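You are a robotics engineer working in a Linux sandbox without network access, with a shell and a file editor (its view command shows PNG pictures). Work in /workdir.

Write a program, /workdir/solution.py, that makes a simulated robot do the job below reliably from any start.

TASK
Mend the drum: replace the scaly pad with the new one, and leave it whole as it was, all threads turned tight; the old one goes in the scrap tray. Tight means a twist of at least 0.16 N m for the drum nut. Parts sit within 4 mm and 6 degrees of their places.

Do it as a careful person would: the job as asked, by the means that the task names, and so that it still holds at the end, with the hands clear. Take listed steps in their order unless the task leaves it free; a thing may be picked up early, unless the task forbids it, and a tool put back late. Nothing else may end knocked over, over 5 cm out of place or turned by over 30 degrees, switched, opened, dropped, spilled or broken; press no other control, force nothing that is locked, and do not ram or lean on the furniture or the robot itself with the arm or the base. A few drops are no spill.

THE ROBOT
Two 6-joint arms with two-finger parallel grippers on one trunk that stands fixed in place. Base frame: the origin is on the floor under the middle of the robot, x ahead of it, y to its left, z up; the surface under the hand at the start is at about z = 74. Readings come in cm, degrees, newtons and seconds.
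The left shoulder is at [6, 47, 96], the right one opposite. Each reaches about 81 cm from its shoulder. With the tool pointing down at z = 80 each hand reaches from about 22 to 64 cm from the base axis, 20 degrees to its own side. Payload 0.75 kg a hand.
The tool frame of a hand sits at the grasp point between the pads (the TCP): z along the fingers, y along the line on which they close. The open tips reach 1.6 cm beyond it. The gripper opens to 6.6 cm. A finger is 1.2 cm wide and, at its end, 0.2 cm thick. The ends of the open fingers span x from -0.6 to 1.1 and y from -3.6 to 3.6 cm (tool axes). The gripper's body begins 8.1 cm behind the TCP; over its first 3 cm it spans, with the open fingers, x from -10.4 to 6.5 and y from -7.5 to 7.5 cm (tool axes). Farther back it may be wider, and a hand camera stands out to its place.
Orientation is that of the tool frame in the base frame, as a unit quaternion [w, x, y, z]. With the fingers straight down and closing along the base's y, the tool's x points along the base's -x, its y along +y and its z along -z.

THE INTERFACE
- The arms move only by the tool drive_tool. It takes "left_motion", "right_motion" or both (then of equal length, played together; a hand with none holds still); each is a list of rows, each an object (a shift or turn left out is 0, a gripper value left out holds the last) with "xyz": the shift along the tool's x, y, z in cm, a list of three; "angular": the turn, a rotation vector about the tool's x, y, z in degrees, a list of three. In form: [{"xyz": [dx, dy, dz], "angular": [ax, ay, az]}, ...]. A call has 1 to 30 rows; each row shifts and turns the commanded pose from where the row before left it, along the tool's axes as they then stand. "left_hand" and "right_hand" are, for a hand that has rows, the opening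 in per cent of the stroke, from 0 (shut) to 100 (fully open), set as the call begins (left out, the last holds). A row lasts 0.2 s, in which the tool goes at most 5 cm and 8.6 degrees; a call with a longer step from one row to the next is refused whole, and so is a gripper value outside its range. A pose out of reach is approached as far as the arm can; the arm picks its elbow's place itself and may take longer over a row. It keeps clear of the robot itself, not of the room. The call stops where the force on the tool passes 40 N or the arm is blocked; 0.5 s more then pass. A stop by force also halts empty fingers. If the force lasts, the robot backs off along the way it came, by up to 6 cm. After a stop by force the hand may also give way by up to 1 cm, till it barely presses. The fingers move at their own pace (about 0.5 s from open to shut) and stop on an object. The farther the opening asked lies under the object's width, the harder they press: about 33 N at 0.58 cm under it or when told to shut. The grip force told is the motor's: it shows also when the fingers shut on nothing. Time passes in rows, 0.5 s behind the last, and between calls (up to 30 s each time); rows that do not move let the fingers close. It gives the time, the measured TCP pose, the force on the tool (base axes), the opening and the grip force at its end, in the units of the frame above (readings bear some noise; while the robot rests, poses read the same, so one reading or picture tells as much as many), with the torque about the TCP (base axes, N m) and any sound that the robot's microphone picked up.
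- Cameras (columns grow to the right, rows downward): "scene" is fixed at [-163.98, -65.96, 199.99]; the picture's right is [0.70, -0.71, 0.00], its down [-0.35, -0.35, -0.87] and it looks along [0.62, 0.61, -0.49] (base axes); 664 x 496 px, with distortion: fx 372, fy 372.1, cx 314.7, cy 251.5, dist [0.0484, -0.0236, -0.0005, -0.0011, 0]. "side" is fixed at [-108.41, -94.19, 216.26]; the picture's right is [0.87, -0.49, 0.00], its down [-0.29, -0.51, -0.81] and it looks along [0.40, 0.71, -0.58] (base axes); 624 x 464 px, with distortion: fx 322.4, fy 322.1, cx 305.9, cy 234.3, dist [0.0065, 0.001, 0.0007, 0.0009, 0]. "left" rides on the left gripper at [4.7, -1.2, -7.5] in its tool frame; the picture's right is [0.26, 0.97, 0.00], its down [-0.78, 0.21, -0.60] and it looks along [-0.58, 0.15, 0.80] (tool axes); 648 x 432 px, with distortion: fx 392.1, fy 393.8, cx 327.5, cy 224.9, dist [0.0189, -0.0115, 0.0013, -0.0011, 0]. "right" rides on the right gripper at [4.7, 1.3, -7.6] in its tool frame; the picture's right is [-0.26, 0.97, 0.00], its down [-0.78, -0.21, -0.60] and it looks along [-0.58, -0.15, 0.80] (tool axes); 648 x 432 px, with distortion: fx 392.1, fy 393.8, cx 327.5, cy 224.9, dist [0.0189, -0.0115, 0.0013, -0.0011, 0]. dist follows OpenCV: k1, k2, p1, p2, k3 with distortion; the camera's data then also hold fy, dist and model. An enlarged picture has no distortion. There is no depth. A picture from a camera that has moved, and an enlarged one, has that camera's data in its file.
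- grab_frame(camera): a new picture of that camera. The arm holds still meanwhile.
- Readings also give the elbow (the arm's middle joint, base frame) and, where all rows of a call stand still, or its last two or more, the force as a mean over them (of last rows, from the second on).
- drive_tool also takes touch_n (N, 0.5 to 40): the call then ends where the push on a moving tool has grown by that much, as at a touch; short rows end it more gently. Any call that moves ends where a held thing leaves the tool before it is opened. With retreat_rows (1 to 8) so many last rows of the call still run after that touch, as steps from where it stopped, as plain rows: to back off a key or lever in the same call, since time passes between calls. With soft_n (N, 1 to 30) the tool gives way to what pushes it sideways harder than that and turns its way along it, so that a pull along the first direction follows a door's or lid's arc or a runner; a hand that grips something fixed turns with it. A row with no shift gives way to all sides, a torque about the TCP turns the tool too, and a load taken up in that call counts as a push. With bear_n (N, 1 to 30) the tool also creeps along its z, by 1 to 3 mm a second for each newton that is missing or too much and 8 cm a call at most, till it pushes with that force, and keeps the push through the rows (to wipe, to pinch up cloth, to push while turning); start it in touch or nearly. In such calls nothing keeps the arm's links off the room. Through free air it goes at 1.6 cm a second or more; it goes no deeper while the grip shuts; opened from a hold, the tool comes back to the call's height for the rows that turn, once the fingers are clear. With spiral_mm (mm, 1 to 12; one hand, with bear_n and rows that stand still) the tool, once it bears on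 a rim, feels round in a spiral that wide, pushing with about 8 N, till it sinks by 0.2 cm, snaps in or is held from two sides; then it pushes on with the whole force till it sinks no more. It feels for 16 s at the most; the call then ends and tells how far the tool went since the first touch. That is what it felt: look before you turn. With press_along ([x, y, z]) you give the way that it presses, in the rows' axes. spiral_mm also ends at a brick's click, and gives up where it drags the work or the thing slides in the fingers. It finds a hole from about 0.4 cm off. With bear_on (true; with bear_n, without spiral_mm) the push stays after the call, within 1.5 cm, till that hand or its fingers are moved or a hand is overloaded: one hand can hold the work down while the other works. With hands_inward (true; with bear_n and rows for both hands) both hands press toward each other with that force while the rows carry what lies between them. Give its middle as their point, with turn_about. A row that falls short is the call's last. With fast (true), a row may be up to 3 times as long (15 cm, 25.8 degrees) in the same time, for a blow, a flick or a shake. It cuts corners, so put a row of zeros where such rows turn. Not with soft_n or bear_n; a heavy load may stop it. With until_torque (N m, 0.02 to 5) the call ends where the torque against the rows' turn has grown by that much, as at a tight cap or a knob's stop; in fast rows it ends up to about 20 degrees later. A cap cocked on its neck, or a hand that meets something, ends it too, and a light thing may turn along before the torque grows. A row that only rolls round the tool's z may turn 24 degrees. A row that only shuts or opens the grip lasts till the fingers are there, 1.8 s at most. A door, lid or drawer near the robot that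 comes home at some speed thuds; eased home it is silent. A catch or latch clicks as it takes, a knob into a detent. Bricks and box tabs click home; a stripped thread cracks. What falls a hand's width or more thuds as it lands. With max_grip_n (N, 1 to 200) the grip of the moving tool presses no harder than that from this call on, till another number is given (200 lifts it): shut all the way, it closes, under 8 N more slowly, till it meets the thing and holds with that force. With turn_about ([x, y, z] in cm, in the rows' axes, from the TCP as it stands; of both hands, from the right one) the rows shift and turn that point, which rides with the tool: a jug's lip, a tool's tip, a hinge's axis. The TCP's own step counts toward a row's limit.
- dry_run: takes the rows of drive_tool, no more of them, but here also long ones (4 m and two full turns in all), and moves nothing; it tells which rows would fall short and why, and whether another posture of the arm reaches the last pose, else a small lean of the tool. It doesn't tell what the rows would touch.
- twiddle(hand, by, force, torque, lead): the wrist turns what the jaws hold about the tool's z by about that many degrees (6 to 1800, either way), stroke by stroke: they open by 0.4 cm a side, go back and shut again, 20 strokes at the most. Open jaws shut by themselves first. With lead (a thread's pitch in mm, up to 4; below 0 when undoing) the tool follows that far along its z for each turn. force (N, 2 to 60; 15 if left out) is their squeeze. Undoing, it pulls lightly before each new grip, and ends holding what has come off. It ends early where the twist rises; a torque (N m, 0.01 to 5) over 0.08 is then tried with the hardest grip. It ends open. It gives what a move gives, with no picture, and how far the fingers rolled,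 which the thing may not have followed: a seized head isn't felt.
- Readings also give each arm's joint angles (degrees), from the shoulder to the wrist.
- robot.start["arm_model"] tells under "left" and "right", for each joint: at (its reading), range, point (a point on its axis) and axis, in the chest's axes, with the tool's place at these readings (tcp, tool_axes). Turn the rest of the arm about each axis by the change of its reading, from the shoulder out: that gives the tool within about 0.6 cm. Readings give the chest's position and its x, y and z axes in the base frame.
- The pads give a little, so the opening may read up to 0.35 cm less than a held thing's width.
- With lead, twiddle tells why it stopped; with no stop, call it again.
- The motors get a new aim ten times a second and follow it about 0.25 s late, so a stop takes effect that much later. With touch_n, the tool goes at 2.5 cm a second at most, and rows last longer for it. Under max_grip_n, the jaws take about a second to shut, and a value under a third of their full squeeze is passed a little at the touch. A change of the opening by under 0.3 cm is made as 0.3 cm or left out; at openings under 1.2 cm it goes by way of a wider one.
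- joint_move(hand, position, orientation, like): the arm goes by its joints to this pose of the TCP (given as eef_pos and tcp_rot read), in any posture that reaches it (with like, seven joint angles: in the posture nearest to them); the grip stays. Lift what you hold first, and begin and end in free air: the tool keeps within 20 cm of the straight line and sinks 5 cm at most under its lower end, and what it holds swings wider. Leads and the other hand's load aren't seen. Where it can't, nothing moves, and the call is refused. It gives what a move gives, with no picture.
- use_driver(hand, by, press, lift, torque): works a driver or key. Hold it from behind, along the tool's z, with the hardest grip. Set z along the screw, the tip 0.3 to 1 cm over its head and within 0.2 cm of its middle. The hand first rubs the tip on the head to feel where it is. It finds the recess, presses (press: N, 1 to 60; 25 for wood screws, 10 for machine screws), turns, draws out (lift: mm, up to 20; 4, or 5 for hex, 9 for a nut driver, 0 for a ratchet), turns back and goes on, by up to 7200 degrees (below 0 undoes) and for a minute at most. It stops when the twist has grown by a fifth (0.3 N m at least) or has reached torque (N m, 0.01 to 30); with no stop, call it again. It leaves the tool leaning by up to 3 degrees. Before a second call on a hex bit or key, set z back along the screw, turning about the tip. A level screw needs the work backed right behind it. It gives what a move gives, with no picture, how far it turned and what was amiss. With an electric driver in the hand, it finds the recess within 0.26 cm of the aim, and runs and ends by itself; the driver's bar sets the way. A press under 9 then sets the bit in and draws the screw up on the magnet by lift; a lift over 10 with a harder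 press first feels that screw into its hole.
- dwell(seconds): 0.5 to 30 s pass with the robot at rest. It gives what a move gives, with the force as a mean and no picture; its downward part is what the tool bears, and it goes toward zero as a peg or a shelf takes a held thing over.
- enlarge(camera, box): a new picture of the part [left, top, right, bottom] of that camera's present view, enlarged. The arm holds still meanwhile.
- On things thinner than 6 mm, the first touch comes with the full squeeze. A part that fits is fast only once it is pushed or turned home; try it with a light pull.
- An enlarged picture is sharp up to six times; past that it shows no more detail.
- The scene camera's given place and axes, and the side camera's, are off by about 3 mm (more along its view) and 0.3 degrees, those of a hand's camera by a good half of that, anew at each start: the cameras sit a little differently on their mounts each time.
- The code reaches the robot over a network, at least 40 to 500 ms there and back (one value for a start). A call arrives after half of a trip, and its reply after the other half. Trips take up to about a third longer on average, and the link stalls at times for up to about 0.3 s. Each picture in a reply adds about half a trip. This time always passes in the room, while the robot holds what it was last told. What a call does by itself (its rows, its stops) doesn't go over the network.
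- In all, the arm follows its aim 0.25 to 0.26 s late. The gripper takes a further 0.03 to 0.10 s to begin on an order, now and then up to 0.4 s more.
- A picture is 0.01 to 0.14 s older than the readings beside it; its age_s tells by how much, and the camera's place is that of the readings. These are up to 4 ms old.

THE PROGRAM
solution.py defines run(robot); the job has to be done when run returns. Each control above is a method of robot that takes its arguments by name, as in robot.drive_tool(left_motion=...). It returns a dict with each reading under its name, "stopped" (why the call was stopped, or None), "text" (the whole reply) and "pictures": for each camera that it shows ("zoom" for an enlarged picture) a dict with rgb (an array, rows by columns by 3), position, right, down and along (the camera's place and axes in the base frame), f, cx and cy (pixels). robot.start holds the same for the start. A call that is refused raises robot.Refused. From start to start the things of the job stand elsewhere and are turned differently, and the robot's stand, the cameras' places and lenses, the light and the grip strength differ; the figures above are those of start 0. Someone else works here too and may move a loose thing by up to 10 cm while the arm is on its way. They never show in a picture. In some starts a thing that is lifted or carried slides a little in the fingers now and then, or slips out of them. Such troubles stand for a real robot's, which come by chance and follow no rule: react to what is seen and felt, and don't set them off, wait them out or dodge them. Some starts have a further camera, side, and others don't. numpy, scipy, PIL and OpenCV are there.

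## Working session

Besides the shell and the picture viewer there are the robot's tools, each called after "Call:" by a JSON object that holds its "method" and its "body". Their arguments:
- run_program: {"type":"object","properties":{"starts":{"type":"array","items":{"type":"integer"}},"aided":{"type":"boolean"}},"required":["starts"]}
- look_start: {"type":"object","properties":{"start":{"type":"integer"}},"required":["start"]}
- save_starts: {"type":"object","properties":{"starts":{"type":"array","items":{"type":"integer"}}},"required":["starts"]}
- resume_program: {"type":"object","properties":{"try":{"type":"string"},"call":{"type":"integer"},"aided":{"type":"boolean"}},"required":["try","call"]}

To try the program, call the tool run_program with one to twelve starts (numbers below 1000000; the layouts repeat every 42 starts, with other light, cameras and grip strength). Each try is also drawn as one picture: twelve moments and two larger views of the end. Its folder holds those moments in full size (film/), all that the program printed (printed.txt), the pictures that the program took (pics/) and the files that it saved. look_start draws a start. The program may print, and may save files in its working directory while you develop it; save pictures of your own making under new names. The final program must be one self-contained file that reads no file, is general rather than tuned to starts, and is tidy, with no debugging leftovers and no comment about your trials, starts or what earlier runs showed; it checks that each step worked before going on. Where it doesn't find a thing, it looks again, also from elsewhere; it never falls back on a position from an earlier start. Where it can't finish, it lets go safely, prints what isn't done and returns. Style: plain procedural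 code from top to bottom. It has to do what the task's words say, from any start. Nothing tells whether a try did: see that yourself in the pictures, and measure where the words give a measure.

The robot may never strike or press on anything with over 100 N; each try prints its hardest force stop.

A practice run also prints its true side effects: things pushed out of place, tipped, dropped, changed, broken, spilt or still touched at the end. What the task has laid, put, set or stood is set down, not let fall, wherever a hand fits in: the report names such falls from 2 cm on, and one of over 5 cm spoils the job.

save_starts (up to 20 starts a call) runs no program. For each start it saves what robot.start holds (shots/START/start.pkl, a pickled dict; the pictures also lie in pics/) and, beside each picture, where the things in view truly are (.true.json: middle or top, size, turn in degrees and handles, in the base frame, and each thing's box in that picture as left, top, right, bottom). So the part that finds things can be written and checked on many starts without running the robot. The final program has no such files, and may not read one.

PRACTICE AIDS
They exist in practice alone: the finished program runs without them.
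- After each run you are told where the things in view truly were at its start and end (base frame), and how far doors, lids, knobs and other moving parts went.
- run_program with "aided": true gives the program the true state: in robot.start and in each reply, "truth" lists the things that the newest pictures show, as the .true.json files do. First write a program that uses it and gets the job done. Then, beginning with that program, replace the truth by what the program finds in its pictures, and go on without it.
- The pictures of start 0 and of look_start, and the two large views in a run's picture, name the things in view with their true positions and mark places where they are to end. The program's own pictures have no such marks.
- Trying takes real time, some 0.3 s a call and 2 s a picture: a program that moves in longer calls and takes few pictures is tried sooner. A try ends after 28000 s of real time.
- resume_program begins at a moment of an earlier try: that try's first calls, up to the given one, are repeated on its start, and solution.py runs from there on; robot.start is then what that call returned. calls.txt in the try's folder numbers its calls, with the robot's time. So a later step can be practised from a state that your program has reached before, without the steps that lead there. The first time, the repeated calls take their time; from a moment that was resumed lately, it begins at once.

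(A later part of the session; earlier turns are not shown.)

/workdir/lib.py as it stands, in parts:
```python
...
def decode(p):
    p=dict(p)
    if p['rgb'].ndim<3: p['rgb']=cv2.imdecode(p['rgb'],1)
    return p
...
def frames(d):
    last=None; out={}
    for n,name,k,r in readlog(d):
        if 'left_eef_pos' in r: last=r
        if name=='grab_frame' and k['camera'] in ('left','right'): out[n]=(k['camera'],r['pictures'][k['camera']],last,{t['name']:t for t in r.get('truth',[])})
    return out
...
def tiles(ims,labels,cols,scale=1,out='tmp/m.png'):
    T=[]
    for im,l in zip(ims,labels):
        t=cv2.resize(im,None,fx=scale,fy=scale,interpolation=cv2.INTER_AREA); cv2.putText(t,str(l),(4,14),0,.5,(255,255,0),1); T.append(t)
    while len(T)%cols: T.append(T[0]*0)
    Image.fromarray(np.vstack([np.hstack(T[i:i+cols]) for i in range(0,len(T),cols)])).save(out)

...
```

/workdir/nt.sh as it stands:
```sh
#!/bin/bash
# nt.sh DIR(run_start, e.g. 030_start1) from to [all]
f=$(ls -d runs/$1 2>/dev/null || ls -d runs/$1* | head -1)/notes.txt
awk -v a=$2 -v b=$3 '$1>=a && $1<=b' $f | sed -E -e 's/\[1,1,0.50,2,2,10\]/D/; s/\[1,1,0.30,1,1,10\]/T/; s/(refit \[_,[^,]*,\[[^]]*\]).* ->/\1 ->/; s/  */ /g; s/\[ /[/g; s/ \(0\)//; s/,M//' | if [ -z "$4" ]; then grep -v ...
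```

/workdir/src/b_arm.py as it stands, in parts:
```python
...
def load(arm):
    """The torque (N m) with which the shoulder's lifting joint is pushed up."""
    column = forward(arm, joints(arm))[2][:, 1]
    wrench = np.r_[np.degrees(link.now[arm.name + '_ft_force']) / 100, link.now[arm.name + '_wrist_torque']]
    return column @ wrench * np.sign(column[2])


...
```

```bash
cd /workdir && cat > tmp/tr.py <<'E'
import sys,pickle
run=sys.argv[1]; a,b=int(sys.argv[2]),int(sys.argv[3]); names=sys.argv[4].split(',')
f=open('runs/%s/log.pkl'%run,'rb')
while True:
    try: n,name,k,d=pickle.load(f)
    except EOFError: break
    if a<=n<=b:
        print(n,d['where'][-2:],' | '.join('%s %s t%s'%(t['name'],t.get('centre'),t.get('tilt')) for t in d.get('truth') or [] if t['name'] in names))
E
python3 tmp/tr.py 059_start99 353 385 "new pad,drum cage"; grep -l "catches on the cage" runs/0[3-9]*/printed.txt; grep "fit_offsets" runs/059_start99/notes.txt | tail -6 | cut -c1-250
```

```text
353 ['pinch_pad', 'settle'] new pad [36.2, 29.2, 81.2] t0 | drum cage [36.5, -6.0, 85.5] t0
354 ['pinch_pad', 'grip'] new pad [36.2, 29.1, 81.2] t0 | drum cage [36.5, -6.0, 85.5] t0
355 ['raise_pad', 'travel'] new pad [36.4, 29.0, 88.4] t1 | drum cage [36.5, -6.0, 85.5] t0
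356 ['raise_pad', 'travel'] new pad [36.1, 29.1, 106.2] t1 | drum cage [36.5, -6.0, 85.5] t0
357 ['slip_on', 'travel'] new pad [36.7, -6.3, 105.1] t1 | drum cage [36.5, -6.0, 85.5] t0
358 ['slip_on', 'travel'] new pad [36.6, -6.1, 94.6] t1 | drum cage [36.5, -6.0, 85.5] t0
359 ['slip_on', 'settle'] new pad [36.7, -6.2, 94.2] t1 | drum cage [36.5, -6.0, 85.5] t0
360 ['slip_on', 'dive'] new pad [36.6, -6.0, 93.9] t1 | drum cage [36.5, -6.0, 85.5] t0
361 ['slip_on', 'dive'] new pad [36.6, -6.1, 93.9] t1 | drum cage [36.5, -6.0, 85.5] t0
362 ['slip_on', 'dive'] new pad [36.6, -6.0, 93.8] t1 | drum cage [36.5, -6.0, 85.5] t0
363 ['slip_on', 'dive'] new pad [36.5, -6.0, 93.7] t1 | drum cage [36.5, -6.0, 85.5] t0
364 ['slip_on', 'dive'] new pad [36.6, -6.1, 93.4] t1 | drum cage [36.5, -6.0, 85.5] t0
365 ['slip_on', 'dive'] new pad [36.6, -6.1, 93.2] t1 | drum cage [36.5, -6.0, 85.5] t0
366 ['slip_on', 'dive'] new pad [36.8, -6.1, 93.2] t2 | drum cage [36.5, -6.0, 85.5] t0
367 ['slip_on', 'dive'] new pad [36.9, -6.1, 93.2] t3 | drum cage [36.5, -6.1, 85.5] t0
368 ['slip_on', 'dive'] new pad [37.0, -6.1, 93.2] t4 | drum cage [36.5, -6.1, 85.5] t0
369 ['slip_on', 'ease'] new pad [37.0, -6.1, 93.2] t4 | drum cage [36.5, -6.0, 85.5] t0
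370 ['slip_on', 'ease'] new pad [36.9, -6.2, 93.2] t4 | drum cage [36.5, -6.0, 85.5] t0
371 ['slip_on', 'ease'] new pad [36.9, -6.2, 93.2] t4 | drum cage [36.5, -6.0, 85.5] t0
372 ['slip_on', 'ease'] new pad [36.9, -6.1, 93.2] t4 | drum cage [36.5, -6.0, 85.5] t0
373 ['slip_on', 'grip'] new pad [36.8, -6.1, 93.0] t4 | drum cage [36.5, -6.0, 85.5] t0
374 ['slide', 'travel'] new pad [36.6, -6.0, 93.0] t6 | drum cage [36.3, -6.2, 85.6] t2
375 ['slide', 'settle'] new pad [36.8, -6.2, 92.9] t7 | drum cage [36.3, -6.3, 85.6] t2
376 ['slide', 'settle'] new pad [36.8, -6.2, 92.9] t7 | drum cage [36.3, -6.3, 85.7] t2
377 ['slide', 'travel'] new pad [36.5, -6.2, 93.0] t6 | drum cage [36.0, -6.3, 85.8] t3
378 ['slide', 'settle'] new pad [36.1, -6.4, 93.1] t5 | drum cage [35.8, -6.4, 85.9] t5
379 ['slide', 'settle'] new pad [36.1, -6.4, 93.1] t5 | drum cage [35.8, -6.4, 85.9] t5
380 ['slide', 'travel'] new pad [36.5, -6.2, 92.9] t2 | drum cage [36.5, -6.0, 85.5] t0
381 ['slide', 'settle'] new pad [36.9, -6.2, 93.3] t2 | drum cage [36.5, -6.0, 85.5] t0
382 ['slide', 'travel'] new pad [37.2, -6.1, 93.2] t1 | drum cage [36.5, -6.1, 85.5] t0
383 ['slide', 'travel'] new pad [38.6, -4.8, 91.4] t24 | drum cage [36.5, -6.0, 85.5] t0
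384 ['slide', 'travel'] new pad [38.7, -4.7, 91.3] t24 | drum cage [36.5, -6.0, 85.5] t0
385 ['raise_pad', 'travel'] new pad [38.7, -4.7, 91.3] t24 | drum cage [36.5, -6.0, 85.5] t0
runs/059_start99/printed.txt
  14   16.8  fit_offsets [[left]] -> M (0) [ 0.    0.01 -0.25 -0.25 -0.19  4.36] [36.85 -6.01 88.61] maxres 0.5
  19   23.8  fit_offsets [[right,left]] -> M (0) [ 0.42  0.15 -0.17 -2.33 -0.72 -0.04] [36.85 -6.04 88.6 ] [-0.04  0.02 -0.27 -0.25 -0.19  4.35] [36.9  -5.99 88.61] maxres 0.5
  21   25.6  fit_offsets [[right,left]] -> M (0) [ 0.69  0.15 -0.17 -2.28 -0.64  1.27] [36.74 -6.13 88.62] [ 0.07  0.03 -0.28 -0.25 -0.19  4.35] [36.79 -6.06 88.61] maxres 0.5
  23   27.8  fit_offsets [[right,left]] -> M (0) [ 0.72  0.07 -0.07 -2.24 -0.65  1.3 ] [36.72 -6.16 88.6 ] [ 0.12  0.03 -0.29 -0.25 -0.19  4.35] [36.75 -6.09 88.61] maxres 0.5
  25   30.5  fit_offsets [[right,left]] -> M (0) [ 0.75  0.09 -0.1  -2.3  -0.62  1.39] [36.71 -6.06 88.61] [ 0.11  0.04 -0.29 -0.25 -0.18  4.35] [36.76 -6.08 88.61] maxres 0.7
  27   32.6  fit_offsets [[right,left]] -> M (0) [ 0.76  0.15 -0.16 -2.33 -0.64  1.44] [36.76 -6.12 88.63] [ 0.07  0.03 -0.29 -0.25 -0.18  4.35] [36.79 -6.06 88.61] maxres 0.7
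```

Call:
{"method": "run_program", "body": {"starts": [100,101,102,103,104,105,106,107,108,109,110,111], "aided": true}}

```text
start 100: the program ran to its end; ended at 1148 s after 726 calls; force stops 0; side effects: none; picture: runs/060_start100/film.png
truly, at the start (base frame, cm): new pad middle [39.0, 17.4, 81.2], turned -60.0 degrees; end wheel middle [36.5, -1.0, 90.0], turned -90.0 degrees; drum nut middle [36.5, -1.0, 93.1], turned -90.0 degrees; scaly pad middle [36.5, -1.0, 83.4], turned -90.0 degrees; scrap top [36.0, -27.5, 75.6], turned -90.0 degrees; drum cage middle [36.5, -1.0, 85.5], turned -90.0 degrees; drum kit board middle [32.0, -1.0, 75.5], turned -90.0 degrees; scrap tray middle [36.0, -27.5, 76.9], turned -90.0 degrees
truly, at the end (base frame, cm): new pad middle [36.5, -1.0, 83.4], turned -64.0 degrees; end wheel middle [36.5, -0.9, 90.0], turned -92.0 degrees; drum nut middle [36.5, -1.0, 93.1], turned -59.0 degrees; axle bush middle [36.5, -1.0, 95.0], turned -130.0 degrees; scaly pad middle [36.0, -28.2, 81.6], turned -89.0 degrees; scrap top [36.0, -27.5, 75.6], turned -90.0 degrees; scrap tray middle [36.0, -27.5, 76.9], turned -90.0 degrees; drum leaflet middle [66.1, -28.1, 87.3], turned -93.0 degrees
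The drum is mended.
calls 726 clock 1148.1 cpu 14

start 101: the program ran to its end; ended at 1080 s after 709 calls; force stops 0; side effects: none; picture: runs/060_start101/film.png
truly, at the start (base frame, cm): new pad middle [43.5, 27.9, 81.2], turned -29.0 degrees; end wheel middle [41.5, -6.0, 90.0], turned -90.0 degrees; drum nut middle [41.5, -6.0, 93.1], turned -90.0 degrees; axle bush middle [41.5, -6.0, 95.0], turned -90.0 degrees; scaly pad middle [41.5, -6.0, 83.4], turned -90.0 degrees; scrap top [41.0, -32.5, 75.6], turned -90.0 degrees; drum cage middle [41.5, -6.0, 85.5], turned -90.0 degrees; drum kit board middle [37.0, -6.0, 75.5], turned -90.0 degrees; scrap tray middle [41.0, -32.5, 76.9], turned -90.0 degrees
truly, at the end (base frame, cm): new pad middle [41.6, -5.9, 83.4], turned -28.0 degrees; end wheel middle [41.6, -6.0, 90.0], turned -88.0 degrees; drum nut middle [41.5, -6.0, 93.1], turned 27.0 degrees; axle bush middle [41.5, -6.0, 95.0], turned -90.0 degrees; scaly pad middle [41.1, -32.9, 81.6], turned -86.0 degrees; scrap top [41.0, -32.5, 75.6], turned -90.0 degrees; scrap tray middle [41.0, -32.5, 76.9], turned -90.0 degrees; drum cage middle [41.5, -6.0, 85.5], turned -91.0 degrees
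The drum is mended.
calls 709 clock 1079.8 cpu 12

start 102: the program ran to its end; ended at 1053 s after 776 calls; force stops 0; side effects: none; picture: runs/060_start102/film.png
truly, at the start (base frame, cm): new pad middle [42.1, 20.1, 81.2], turned -167.0 degrees; end wheel middle [41.5, 4.0, 90.0], turned -90.0 degrees; drum nut middle [41.5, 4.0, 93.1], turned -90.0 degrees; axle bush middle [41.5, 4.0, 95.0], turned -90.0 degrees; scaly pad middle [41.5, 4.0, 83.4], turned -90.0 degrees; scrap top [41.0, -22.5, 75.6], turned -90.0 degrees; drum cage middle [41.5, 4.0, 85.5], turned -90.0 degrees; drum kit board middle [37.0, 4.0, 75.5], turned -90.0 degrees; scrap tray middle [41.0, -22.5, 76.9], turned -90.0 degrees
truly, at the end (base frame, cm): new pad middle [41.5, 3.9, 83.4], turned -173.0 degrees; end wheel middle [41.5, 4.0, 90.0], turned -91.0 degrees; drum nut middle [41.5, 4.0, 93.1], turned 105.0 degrees; axle bush middle [41.5, 4.0, 95.0], turned -93.0 degrees; scaly pad middle [41.4, -22.6, 81.6], turned -90.0 degrees; scrap top [41.0, -22.5, 75.6], turned -90.0 degrees; scrap tray middle [41.0, -22.5, 76.9], turned -90.0 degrees; drum cage middle [41.5, 4.0, 85.5], turned -93.0 degrees; drum leaflet middle [67.1, -18.4, 87.3], turned -85.0 degrees
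The drum is mended.
calls 776 clock 1052.9 cpu 13

start 103: the program ran to its end; ended at 1289 s after 740 calls; force stops 0; side effects: none; picture: runs/060_start103/film.png
truly, at the start (base frame, cm): new pad middle [36.6, 24.3, 81.2], turned 63.0 degrees; end wheel middle [41.5, 4.0, 90.0], turned -90.0 degrees; drum nut middle [41.5, 4.0, 93.1], turned -90.0 degrees; axle bush middle [41.5, 4.0, 95.0], turned -90.0 degrees; scaly pad middle [41.5, 4.0, 83.4], turned -90.0 degrees; scrap top [41.0, -22.5, 75.6], turned -90.0 degrees; drum cage middle [41.5, 4.0, 85.5], turned -90.0 degrees; drum kit board middle [37.0, 4.0, 75.5], turned -90.0 degrees; scrap tray middle [41.0, -22.5, 76.9], turned -90.0 degrees
truly, at the end (base frame, cm): new pad middle [41.4, 4.0, 83.4], turned 61.0 degrees; end wheel middle [41.5, 4.0, 90.0], turned -87.0 degrees; thrust collar middle [41.5, 4.1, 91.9], turned -87.0 degrees; drum nut middle [41.5, 4.0, 93.1], turned -94.0 degrees; axle bush middle [41.5, 4.0, 95.0], turned -90.0 degrees; scaly pad middle [42.0, -22.5, 81.6], turned -87.0 degrees; scrap top [41.0, -22.5, 75.6], turned -90.0 degrees; scrap tray middle [41.0, -22.5, 76.9], turned -90.0 degrees; drum cage middle [41.5, 4.0, 85.5], turned -91.0 degrees
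The drum is mended.
calls 740 clock 1288.4 cpu 13

start 104: the program ran to its end; ended at 1203 s after 828 calls; force stops 0; side effects: none; picture: runs/060_start104/film.png
truly, at the start (base frame, cm): new pad middle [50.2, 13.1, 81.2], turned -76.0 degrees; end wheel middle [41.5, -6.0, 90.0], turned -90.0 degrees; drum nut middle [41.5, -6.0, 93.1], turned -90.0 degrees; axle bush middle [41.5, -6.0, 95.0], turned -90.0 degrees; scaly pad middle [41.5, -6.0, 83.4], turned -90.0 degrees; scrap top [41.0, -32.5, 75.6], turned -90.0 degrees; drum cage middle [41.5, -6.0, 85.5], turned -90.0 degrees; drum kit board middle [37.0, -6.0, 75.5], turned -90.0 degrees; scrap tray middle [41.0, -32.5, 76.9], turned -90.0 degrees
truly, at the end (base frame, cm): new pad middle [41.5, -6.1, 83.4], turned -77.0 degrees; end wheel middle [41.6, -6.0, 90.0], turned -90.0 degrees; drum nut middle [41.5, -6.0, 93.1], turned 30.0 degrees; axle bush middle [41.5, -6.0, 95.0], turned -88.0 degrees; scaly pad middle [40.9, -33.0, 81.6], turned -84.0 degrees; scrap top [41.0, -32.5, 75.6], turned -90.0 degrees; scrap tray middle [41.0, -32.5, 76.9], turned -90.0 degrees; drum cage middle [41.5, -6.0, 85.5], turned -92.0 degrees
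Mishap: the drum nut slipped out of the fingers
The drum is mended.
calls 828 clock 1203.0 cpu 20

start 105: the program ran to its end; ended at 1127 s after 744 calls; force stops 0; side effects: none; picture: runs/060_start105/film.png
truly, at the start (base frame, cm): new pad middle [41.4, 22.7, 81.2], turned 39.0 degrees; end wheel middle [36.5, 4.0, 90.0], turned -90.0 degrees; thrust collar middle [36.5, 4.0, 91.9], turned -90.0 degrees; drum nut middle [36.5, 4.0, 93.1], turned -90.0 degrees; axle bush middle [36.5, 4.0, 95.0], turned -90.0 degrees; scaly pad middle [36.5, 4.0, 83.4], turned -90.0 degrees; scrap top [36.0, -22.5, 75.6], turned -90.0 degrees; drum cage middle [36.5, 4.0, 85.5], turned -90.0 degrees; scrap tray middle [36.0, -22.5, 76.9], turned -90.0 degrees; drum kit board middle [32.0, 4.0, 75.5], turned -90.0 degrees
truly, at the end (base frame, cm): new pad middle [36.6, 4.1, 83.4], turned 39.0 degrees; end wheel middle [36.5, 4.0, 90.0], turned -82.0 degrees; thrust collar middle [36.5, 4.0, 91.9], turned -87.0 degrees; drum nut middle [36.5, 4.0, 93.1], turned -41.0 degrees; axle bush middle [36.5, 4.0, 95.0], turned -97.0 degrees; scaly pad middle [36.4, -22.3, 81.6], turned -88.0 degrees; scrap tray middle [36.0, -22.5, 76.9], turned -90.0 degrees; drum leaflet middle [66.4, -25.3, 87.3], turned -108.0 degrees; drum cage middle [36.5, 4.0, 85.5], turned -93.0 degrees
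Mishap: the new pad came loose in the fingers
Mishap: the new pad came loose in the fingers
The drum is mended.
calls 744 clock 1127.1 cpu 15

start 106: the program ran to its end; ended at 1131 s after 682 calls; force stops 0; side effects: none; picture: runs/060_start106/film.png
truly, at the start (base frame, cm): new pad middle [40.6, 25.6, 81.2], turned -96.0 degrees; end wheel middle [36.5, -6.0, 90.0], turned -90.0 degrees; thrust collar middle [36.5, -6.0, 91.9], turned -90.0 degrees; drum nut middle [36.5, -6.0, 93.1], turned -90.0 degrees; axle bush middle [36.5, -6.0, 95.0], turned -90.0 degrees; scaly pad middle [36.5, -6.0, 83.4], turned -90.0 degrees; scrap top [36.0, -32.5, 75.6], turned -90.0 degrees; drum cage middle [36.5, -6.0, 85.5], turned -90.0 degrees; drum kit board middle [32.0, -6.0, 75.5], turned -90.0 degrees; scrap tray middle [36.0, -32.5, 76.9], turned -90.0 degrees
truly, at the end (base frame, cm): new pad middle [36.4, -6.0, 83.4], turned -100.0 degrees; end wheel middle [36.5, -6.0, 90.0], turned -93.0 degrees; drum nut middle [36.5, -6.0, 93.1], turned -97.0 degrees; axle bush middle [36.5, -6.0, 95.0], turned -89.0 degrees; scaly pad middle [35.2, -33.2, 81.6], turned -86.0 degrees; scrap top [36.0, -32.5, 75.6], turned -90.0 degrees; scrap tray middle [36.0, -32.5, 76.9], turned -90.0 degrees; drum leaflet middle [61.8, -39.2, 87.3], turned -96.0 degrees; drum cage middle [36.5, -6.0, 85.5], turned -92.0 degrees
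The drum is mended.
calls 682 clock 1130.6 cpu 13

start 107: the program ran to its end; ended at 995 s after 757 calls; force stops 0; side effects: none; picture: runs/060_start107/film.png
truly, at the start (base frame, cm): new pad middle [36.1, 35.7, 81.2], turned -34.0 degrees; end wheel middle [41.5, 4.0, 90.0], turned -90.0 degrees; scaly pad middle [41.5, 4.0, 83.4], turned -90.0 degrees; scrap top [41.0, -22.5, 75.6], turned -90.0 degrees; drum cage middle [41.5, 4.0, 85.5], turned -90.0 degrees; scrap tray middle [41.0, -22.5, 76.9], turned -90.0 degrees; drum kit board middle [37.0, 4.0, 75.5], turned -90.0 degrees
truly, at the end (base frame, cm): new pad middle [41.5, 3.9, 83.4], turned -33.0 degrees; end wheel middle [41.5, 4.0, 90.0], turned -88.0 degrees; thrust collar middle [41.5, 4.0, 91.9], turned -88.0 degrees; drum nut middle [41.5, 4.0, 93.1], turned 27.0 degrees; axle bush middle [41.5, 4.0, 95.0], turned -90.0 degrees; scaly pad middle [41.3, -22.5, 81.6], turned -88.0 degrees; scrap top [41.0, -22.5, 75.6], turned -90.0 degrees; scrap tray middle [41.0, -22.5, 76.9], turned -90.0 degrees; drum cage middle [41.5, 4.0, 85.5], turned -92.0 degrees; drum leaflet middle [69.9, -20.8, 87.3], turned -80.0 degrees
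The drum is mended.
calls 757 clock 995.2 cpu 13

start 108: the program ran to its end; ended at 713 s after 425 calls; force stops 0; side effects: none; picture: runs/060_start108/film.png
truly, at the start (base frame, cm): new pad middle [36.3, 24.4, 81.2], turned -46.0 degrees; end wheel middle [41.5, 4.0, 90.0], turned -90.0 degrees; thrust collar middle [41.5, 4.0, 91.9], turned -90.0 degrees; drum nut middle [41.5, 4.0, 93.1], turned -90.0 degrees; scaly pad middle [41.5, 4.0, 83.4], turned -90.0 degrees; scrap top [41.0, -22.5, 75.6], turned -90.0 degrees; drum cage middle [41.5, 4.0, 85.5], turned -90.0 degrees; scrap tray middle [41.0, -22.5, 76.9], turned -90.0 degrees; drum kit board middle [37.0, 4.0, 75.5], turned -90.0 degrees
truly, at the end (base frame, cm): new pad middle [36.3, 24.4, 81.2], turned -46.0 degrees; end wheel middle [49.6, 43.2, 75.4], turned 25.0 degrees; scaly pad middle [41.4, 4.0, 83.4], turned -87.0 degrees; scrap top [41.0, -22.5, 75.6], turned -90.0 degrees; scrap tray middle [41.0, -22.5, 76.9], turned -90.0 degrees
Mishap: the end wheel slipped out of the fingers
Mishap: the fingers did not close on the end wheel as they should
Mishap: the fingers did not close on the end wheel as they should
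Mishap: the fingers did not close on the end wheel as they should
Mishap: the fingers did not close on the end wheel as they should
Mishap: the fingers did not close on the end wheel as they should
Mishap: the fingers did not close on the end wheel as they should
Mishap: the fingers did not close on the end wheel as they should
Stopped, as the fingers did not close on the end wheel as they should.
Not done: take off the end wheel; put the scaly pad into the tray; fit the new pad; put back the end wheel; put back the thrust collar; put back the drum nut; tighten the drum nut; put back the axle bush
calls 425 clock 713.2 cpu 11

start 109: the program ran to its end; ended at 1101 s after 696 calls; force stops 0; side effects: none; picture: runs/060_start109/film.png
truly, at the start (base frame, cm): new pad middle [43.6, 9.9, 81.2], turned 10.0 degrees; end wheel middle [36.5, -6.0, 90.0], turned -90.0 degrees; thrust collar middle [36.5, -6.0, 91.9], turned -90.0 degrees; drum nut middle [36.5, -6.0, 93.1], turned -90.0 degrees; axle bush middle [36.5, -6.0, 95.0], turned -90.0 degrees; scaly pad middle [36.5, -6.0, 83.4], turned -90.0 degrees; scrap top [36.0, -32.5, 75.6], turned -90.0 degrees; drum cage middle [36.5, -6.0, 85.5], turned -90.0 degrees; drum kit board middle [32.0, -6.0, 75.5], turned -90.0 degrees; scrap tray middle [36.0, -32.5, 76.9], turned -90.0 degrees
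truly, at the end (base frame, cm): new pad middle [36.4, -6.1, 83.4], turned 2.0 degrees; end wheel middle [36.5, -6.0, 90.0], turned -90.0 degrees; scaly pad middle [35.8, -32.5, 81.6], turned -87.0 degrees; scrap top [36.0, -32.5, 75.6], turned -90.0 degrees; scrap tray middle [36.0, -32.5, 76.9], turned -90.0 degrees; drum leaflet middle [64.8, -31.3, 87.3], turned -94.0 degrees; drum cage middle [36.5, -6.0, 85.5], turned -92.0 degrees
The drum is mended.
calls 696 clock 1101.2 cpu 12

start 110: the program ran to its end; ended at 877 s after 674 calls; force stops 0; side effects: none; picture: runs/060_start110/film.png
truly, at the start (base frame, cm): new pad middle [46.8, 26.1, 81.2], turned 96.0 degrees; end wheel middle [46.5, 9.0, 90.0], turned -90.0 degrees; thrust collar middle [46.5, 9.0, 91.9], turned -90.0 degrees; drum nut middle [46.5, 9.0, 93.1], turned -90.0 degrees; axle bush middle [46.5, 9.0, 95.0], turned -90.0 degrees; scaly pad middle [46.5, 9.0, 83.4], turned -90.0 degrees; scrap top [46.0, -17.5, 75.6], turned -90.0 degrees; drum cage middle [46.5, 9.0, 85.5], turned -90.0 degrees; drum kit board middle [42.0, 9.0, 75.5], turned -90.0 degrees; scrap tray middle [46.0, -17.5, 76.9], turned -90.0 degrees
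truly, at the end (base frame, cm): new pad middle [46.5, 8.9, 83.4], turned 92.0 degrees; end wheel middle [46.5, 9.0, 90.0], turned -77.0 degrees; thrust collar middle [46.5, 9.0, 91.9], turned -91.0 degrees; drum nut middle [46.5, 9.0, 93.1], turned 31.0 degrees; axle bush middle [46.5, 9.0, 95.0], turned -87.0 degrees; scaly pad middle [47.7, -16.9, 81.6], turned -97.0 degrees; scrap top [46.0, -17.5, 75.6], turned -90.0 degrees; scrap tray middle [46.0, -17.5, 76.9], turned -90.0 degrees; drum cage middle [46.5, 9.0, 85.5], turned -93.0 degrees
The drum is mended.
calls 674 clock 877.3 cpu 12

start 111: the program ran to its end; ended at 1098 s after 735 calls; force stops 0; side effects: none; picture: runs/060_start111/film.png
truly, at the start (base frame, cm): new pad middle [36.0, 32.3, 81.2], turned 16.0 degrees; end wheel middle [41.5, 4.0, 90.0], turned -90.0 degrees; drum nut middle [41.5, 4.0, 93.1], turned -90.0 degrees; axle bush middle [41.5, 4.0, 95.0], turned -90.0 degrees; scaly pad middle [41.5, 4.0, 83.4], turned -90.0 degrees; scrap top [41.0, -22.5, 75.6], turned -90.0 degrees; drum cage middle [41.5, 4.0, 85.5], turned -90.0 degrees; scrap tray middle [41.0, -22.5, 76.9], turned -90.0 degrees; drum kit board middle [37.0, 4.0, 75.5], turned -90.0 degrees
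truly, at the end (base frame, cm): new pad middle [41.4, 3.9, 83.4], turned 14.0 degrees; end wheel middle [41.5, 4.0, 90.0], turned -89.0 degrees; thrust collar middle [41.5, 4.0, 91.9], turned -91.0 degrees; drum nut middle [41.5, 4.0, 93.1], turned 5.0 degrees; axle bush middle [41.5, 4.0, 95.0], turned -91.0 degrees; scaly pad middle [41.2, -22.3, 81.6], turned -88.0 degrees; scrap top [41.0, -22.5, 75.6], turned -90.0 degrees; scrap tray middle [41.0, -22.5, 76.9], turned -90.0 degrees; drum cage middle [41.5, 4.0, 85.5], turned -93.0 degrees
The drum is mended.
calls 735 clock 1097.9 cpu 12
```

```bash
cd /workdir && ./nt.sh 060_start108 225 300 all | cut -c1-200 | head -90; python3 tmp/tr.py 060_start108 240 262 "end wheel"
```

```text
 225 394.9 travel [left,[42.2 4.37 100.99],3.00] -> True (1) miss [0.05 0.02 0.03] [0.3 0.4 0. ]
 226 394.9 refit [_,thrust collar,[42.26 4.37 99.13] -> <[42.41 4.22 99.07] t[0.4 -0.3] seen 0.67 sup 0.87> thrust collar [41.5, 4.0, 99.7] t0
 226 394.9 see_held [left,_] -> None [0.1 0.02 1.97] [-10.1 -0.2]
 226 394.9 lift_off -> None (6) 
 226 394.9 > set_down [left]
 227 399.5 travel [left,[38.95 48.72 102. ],3.00] -> True (1) miss [-0.33 -0.06 -0.08] [-1.5 -0.3 -0.4]
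 228 402.0 travel [left,[38.95 48.72 79.95],3.00] -> True (1) miss [0.21 0.08 -0.32] [-0.1 0.6 0.3]
 229 402.0 refit [_,thrust collar,[39.39 48.83 77.68] -> <[39.39 48.83 77.67] t[0.7 0.1] seen 0.67 sup 0.96> thrust collar [38.5, 48.6, 78.4] t0
 229 402.0 see_held [left,_] -> None [0.09 0.02 1.98] [-10.2 -0.2]
 230 404.1 travel [left,[38.94 48.72 77.16],1.00] -> True (1) miss [-0.03 0.05 0.08] [0. 0.2 -0.1]
 241 419.0 dive [left,2.50] -> False (11) [37.87 48.64 75.63] load 3.4
 241 419.0 > let_go [left]
 243 421.6 ease [left] -> None (2) [37.86 48.62 75.63] load 0.5
 244 423.1 grip [left,4.05] -> 4.05 (1) 0.00
 245 424.8 travel [left,[37.89 48.62 79.62],1.00] -> True (1) miss [0.06 -0.01 -0.13] [-0. 0.3 0.6]
 245 424.8 let_go -> None (4) 
 245 424.8 set_down -> None (19) 
 245 424.8 park -> None (41) 
 245 424.8 > park [left,end wheel]
 245 424.8 > choose_places [left,[end wheel]]
 246 427.4 travel [left,[37.94 48.61 102. ],3.00] -> True (1) miss [-0.36 -0.11 -0.14] [-0.3 -0. -0.1]
 247 428.9 travel [left,[35.64 45.12 104.25],3.00] -> True (1) miss [0.09 0.02 -0.17] [0.1 0.2 -0.1]
 249 431.6 travel [left,[33.84 57.34 104.25],3.00] -> True (1) miss [0.08 0.18 0. ] [-0.4 0.3 0.3]
 250 431.6 choose_places -> None (5) 
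 250 431.6 > see_on_axle [left,end wheel]
 251 436.8 travel [left,[42.22 4.33 100.55],3.00] -> True (1) miss [-0.22 -0.18 -1.05] [2. -0.2 -0.5]
 252 436.8 locate [_,end wheel,[42.22 4.33 88.55],2.50,D,_] -> <[42.17 4.28 88.52] t[0.4 0.1] seen 0.68 sup 0.94> end wheel [41.5, 4.0, 90.0] t0
 252 436.8 see_on_axle -> <[42.17 4.28 88.52] t[0.4 0.1] seen 0.68 sup 0.94> (2) 
 252 436.8 > hover [left,end wheel,[42.21 4.29 88.52]]
 253 439.4 travel [left,[42.23 4.26 93.34],1.50] -> True (1) miss [0.25 0.18 0.01] [0. 0.2 0.1]
 254 440.9 settle [left,[42.23 4.26 93.34],0.20,0.50,3] -> True (1) miss [-0.08 0.13 -0.12] [0.4 0.4 -0.2]
 254 440.9 hover -> None (2) 
 254 440.9 > pinch [left,end wheel,[42.21 4.29 88.52],M]
 257 445.8 settle [left,[42.23 4.26 91.84],0.08,0.12,8] -> True (3) miss [-0.01 0.01 -0.05] [-0.1 -0.1 -0.3]
 258 447.6 grip [left,0] -> 2.30 (1) 33.30
 258 447.6 pinch -> None (4) 
 258 447.6 > lift_off [left]
 258 447.6 > slide [left,[42.11 4.33 98.87]]
 259 449.3 travel [left,[42.11 4.33 92.94],0.70] -> True (1) miss [0.08 -0.03 -0.37] [0.2 0. -0. ]
 259 449.3 settle [left,[42.11 4.33 92.94],0.15,0.50,2] -> True miss [0.08 -0.03 -0.37] [0.2 0. -0. ]
 260 450.8 travel [left,[42.11 4.33 94.13],0.70] -> True (1) miss [0.01 0.07 0.07] [0.1 0. 0.3]
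 260 450.8 settle [left,[42.11 4.33 94.13],0.15,0.50,2] -> True miss [0.01 0.07 0.07] [0.1 0. 0.3]
 261 452.2 travel [left,[42.11 4.33 95.31],0.70] -> True (1) miss [0.08 -0.07 0.06] [-0.1 -0.1 -0. ]
 261 452.2 settle [left,[42.11 4.33 95.31],0.15,0.50,2] -> True miss [0.08 -0.07 0.06] [-0.1 -0.1 -0. ]
 262 453.5 travel [left,[42.11 4.33 96.5 ],0.70] -> True (1) miss [-0.07 -0.02 -0.12] [0. 0. -0.1]
 262 453.5 settle [left,[42.11 4.33 96.5 ],0.15,0.50,2] -> True miss [-0.07 -0.02 -0.12] [0. 0. -0.1]
 263 454.8 travel [left,[42.11 4.33 97.69],0.70] -> True (1) miss [-0.05 -0.05 0.08] [-0.1 -0. 0.2]
 263 454.8 settle [left,[42.11 4.33 97.69],0.15,0.50,2] -> True miss [-0.05 -0.05 0.08] [-0.1 -0. 0.2]
 264 456.1 travel [left,[42.11 4.33 98.87],0.70] -> True (1) miss [-0.03 0.03 -0.33] [-0.1 0.1 -0.3]
 264 456.1 settle [left,[42.11 4.33 98.87],0.15,0.50,2] -> True miss [-0.03 0.03 -0.33] [-0.1 0.1 -0.3]
 264 456.1 slide -> True (6) 
 265 457.4 travel [left,[42.2 4.27 102.37],3.00] -> True (1) miss [-0.12 -0.15 0.55] [0.1 -0.1 0.1]
 266 457.4 refit [_,end wheel,[42.09 4.15 99.65] -> <[42.21 4.03 99.75] t[-0.7 -0. ] seen 0.54 sup 0.89> end wheel [41.4, 3.7, 101.2] t1
 266 457.4 see_held [left,_] -> None [0.41 0.01 3.15] [-9.8 -0. ]
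 266 457.4 lift_off -> None (8) 
 266 457.4 > set_down [left]
 267 462.6 travel [left,[49.59 55.8 102. ],3.00] -> True (1) miss [-0.07 0.14 -0.9 ] [-2.1 0.7 0.1]
 268 462.6 !! ['heard: thud', 'stopped in row 5 (left hand): the held thing left the tool; the commanded pose is now the measured one']
 268 464.5 x travel Trouble('the end wheel slipped out of the fingers')
 268 464.5 x set_down Trouble('the end wheel slipped out of the fingers')
 268 464.5 x park Trouble('the end wheel slipped out of the fingers')
 268 464.5 > free_hand [left]
 269 466.9 travel [left,[49.47 55.86 102. ],2.00] -> True (1) miss [-0.07 0.13 -0.02] [0.2 0.2 0.7]
 269 466.9 free_hand -> None (1) 
 269 466.9 > park [left,end wheel]
 269 466.9 > choose_places [left,[end wheel]]
 270 469.1 travel [left,[35.64 45.09 104.25],3.00] -> True (1) miss [-0.12 0.13 -0.06] [0.2 -0.8 -0.7]
 272 471.6 travel [left,[33.85 57.31 104.25],3.00] -> True (1) miss [-0.01 -0.02 -0.22] [-0.6 0.8 0.4]
 274 473.8 travel [left,[35.39 51.3 104.25],3.00] -> True (1) miss [-0.25 -0.04 0.13] [0.3 -0.4 -0.4]
 276 476.4 travel [left,[34.45 38.48 104.25],3.00] -> True (1) miss [0.18 0.02 -0.22] [0.4 0.3 0. ]
 278 479.9 travel [left,[30.82 63.31 104.25],3.00] -> True (1) miss [-0.03 -0.09 -0.15] [-1.1 -0.2 -0. ]
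 279 479.9 choose_places -> None (10) 
 279 479.9 > pick_up [left,end wheel]
 279 479.9 > hunt [left,end wheel]
 279 479.9 > search [left,end wheel,[49.59 55.86 74. ],13]
 280 482.8 travel [left,[39.7 50.89 101.77],3.00] -> True (1) miss [-0.1 -0.02 -0.12] [0.7 0.1 -0.2]
 281 482.8 locate [_,end wheel,[49.59 55.86 74. ],13] -> <[50.26 43.4 74.56] t[0.1 0.1] seen 0.72 sup 0.88> end wheel [49.6, 43.2, 75.4] t180
 281 482.8 search -> <[50.26 43.4 74.56] t[0.1 0.1] seen 0.72 sup 0.88> (2) 
 281 482.8 hunt -> <[50.26 43.4 74.56] t[0.1 0.1] seen 0.72 sup 0.88> (2) 
 282 485.7 travel [left,[45.09 42.84 85.38],3.00] -> True (1) miss [-0.02 0.33 0.03] [0.3 0.4 0.1]
 283 485.7 locate [_,end wheel,[50.26 43.4 74.56],3] -> <[50.38 43.34 74.61] t[0.3 -0. ] seen 0.88 sup 0.82> end wheel [49.6, 43.2, 75.4] t180
 283 485.7 > hover [left,end wheel,[50.38 43.34 74.61]]
 284 488.5 travel [left,[50.42 43.33 79.43],1.50] -> True (1) miss [0.13 -0.22 0. ] [0.1 0.3 0. ]
 285 490.0 settle [left,[50.42 43.33 79.43],0.20,0.50,3] -> True (1) miss [-0.01 0.06 0. ] [0.1 -0.3 -0.3]
 285 490.0 hover -> None (2) 
 286 490.0 refit [_,end wheel,[50.38 43.34 74.61] -> <[50.39 43.32 74.53] t[0.3 0. ] seen 0.74 sup 0.70> end wheel [49.6, 43.2, 75.4] t180
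 286 490.0 > pinch [left,end wheel,[50.38 43.34 74.61],M]
 292 500.2 settle [left,[50.42 43.33 77.93],0.08,0.12,8] -> True (6) miss [0.06 -0.02 0.02] [-0.2 -0.1 0.3]
 293 501.9 grip [left,0] -> 0.00 (1) 25.80
 293 501.9 x pinch Trouble('the fingers did not close on the end wheel as they should')
240 ['set_down', 'dive'] end wheel [41.5, 4.0, 90.0] t0
241 ['set_down', 'dive'] end wheel [41.5, 4.0, 90.0] t0
242 ['let_go', 'ease'] end wheel [41.5, 4.0, 90.0] t0
243 ['let_go', 'ease'] end wheel [41.5, 4.0, 90.0] t0
244 ['let_go', 'grip'] end wheel [41.5, 4.0, 90.0] t0
245 ['let_go', 'travel'] end wheel [41.5, 4.0, 90.0] t0
246 ['choose_places', 'travel'] end wheel [41.5, 4.0, 90.0] t0
247 ['choose_places', 'travel'] end wheel [41.5, 4.0, 90.0] t0
248 ['park', 'choose_places'] end wheel [41.5, 4.0, 90.0] t0
249 ['choose_places', 'travel'] end wheel [41.5, 4.0, 90.0] t0
250 ['park', 'choose_places'] end wheel [41.5, 4.0, 90.0] t0
251 ['see_on_axle', 'travel'] end wheel [41.5, 4.0, 90.0] t0
252 ['park', 'see_on_axle'] end wheel [41.5, 4.0, 90.0] t0
253 ['hover', 'travel'] end wheel [41.5, 4.0, 90.0] t0
254 ['hover', 'settle'] end wheel [41.5, 4.0, 90.0] t0
255 ['pinch', 'settle'] end wheel [41.5, 4.0, 90.0] t0
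256 ['pinch', 'settle'] end wheel [41.5, 4.0, 90.0] t0
257 ['pinch', 'settle'] end wheel [41.5, 4.0, 90.0] t0
258 ['pinch', 'grip'] end wheel [41.4, 4.0, 90.0] t0
259 ['slide', 'travel'] end wheel [41.5, 4.0, 90.8] t0
260 ['slide', 'travel'] end wheel [41.4, 4.1, 92.4] t0
261 ['slide', 'travel'] end wheel [41.5, 3.9, 93.6] t0
262 ['slide', 'travel'] end wheel [41.3, 3.9, 94.6] t0
```

View /workdir/runs/060_start108/film.png

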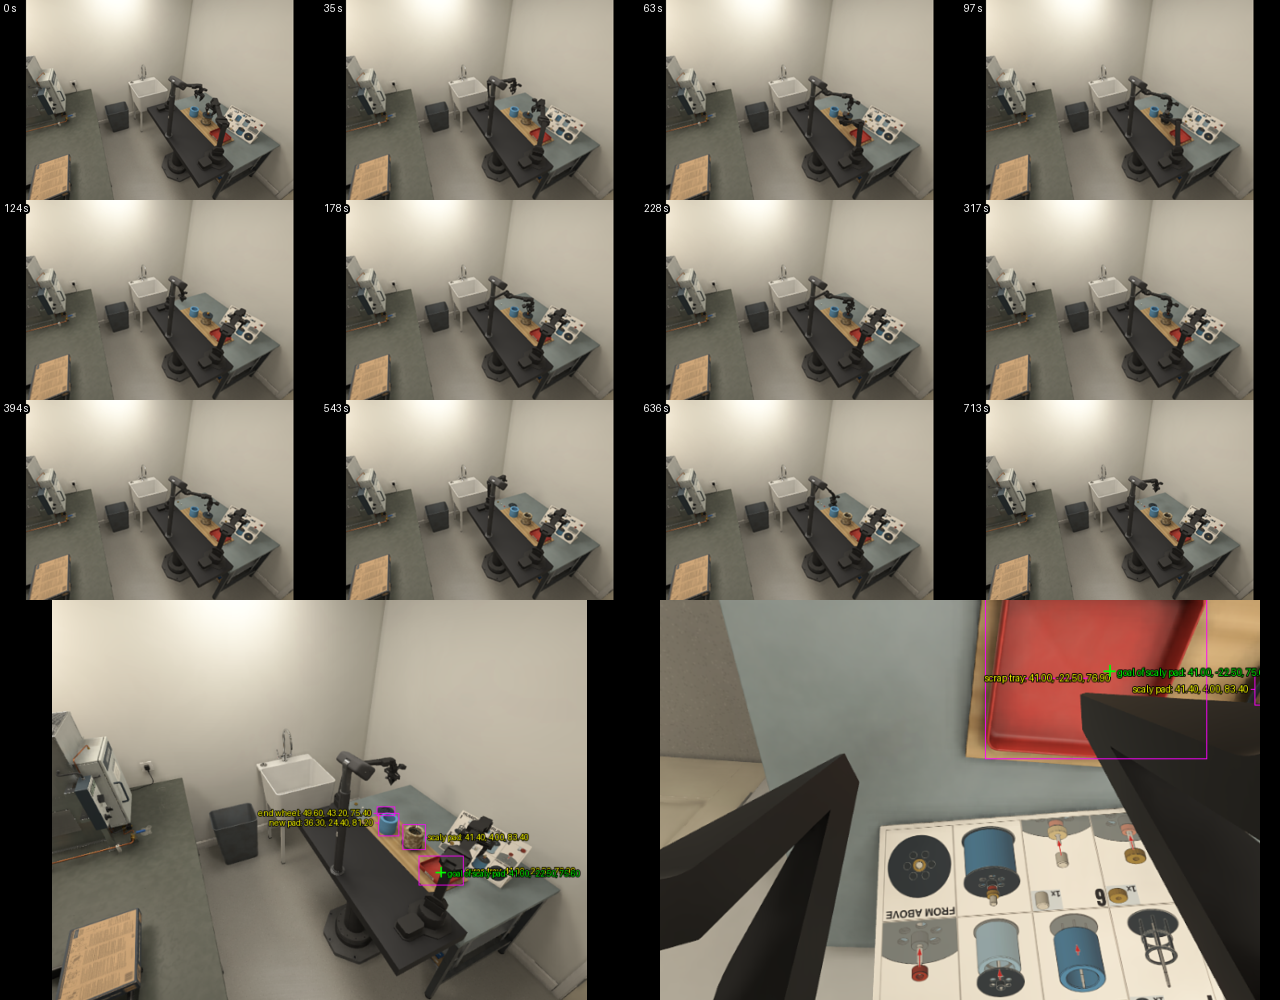

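```bash
cd /workdir && cat > tmp/show.py <<'E'
import sys
from lib import *
run=sys.argv[1]; F=frames('runs/'+run); cs=[int(a) for a in sys.argv[2:]]
ims=[np.uint8(255*(decode(F[c][1])['rgb']/255.)**.7) for c in cs]
tiles(ims,cs,2)
E
PYTHONPATH=. python3 tmp/show.py 060_start108 281 283 286 271
```

```text
Traceback (most recent call last):
  File "/workdir/tmp/show.py", line 2, in <module>
    from lib import *
  File "/workdir/lib.py", line 2, in <module>
    from dev import readlog, sheet, plot, Image
  File "/workdir/dev.py", line 1, in <module>
    import json, numpy as np, cv2
ModuleNotFoundError: No module named 'cv2'
```

View /workdir/tmp/m.png

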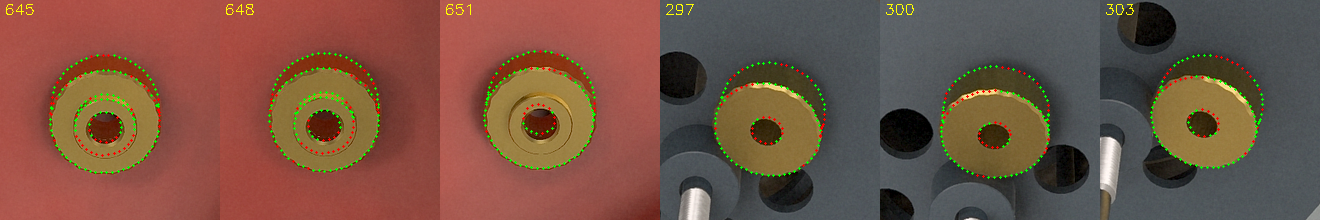

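```bash
cd /workdir && echo $PYTHONPATH; PYTHONPATH=.:$PYTHONPATH python3 tmp/show.py 060_start108 281 283 286 271
```

```text
(no output)
```

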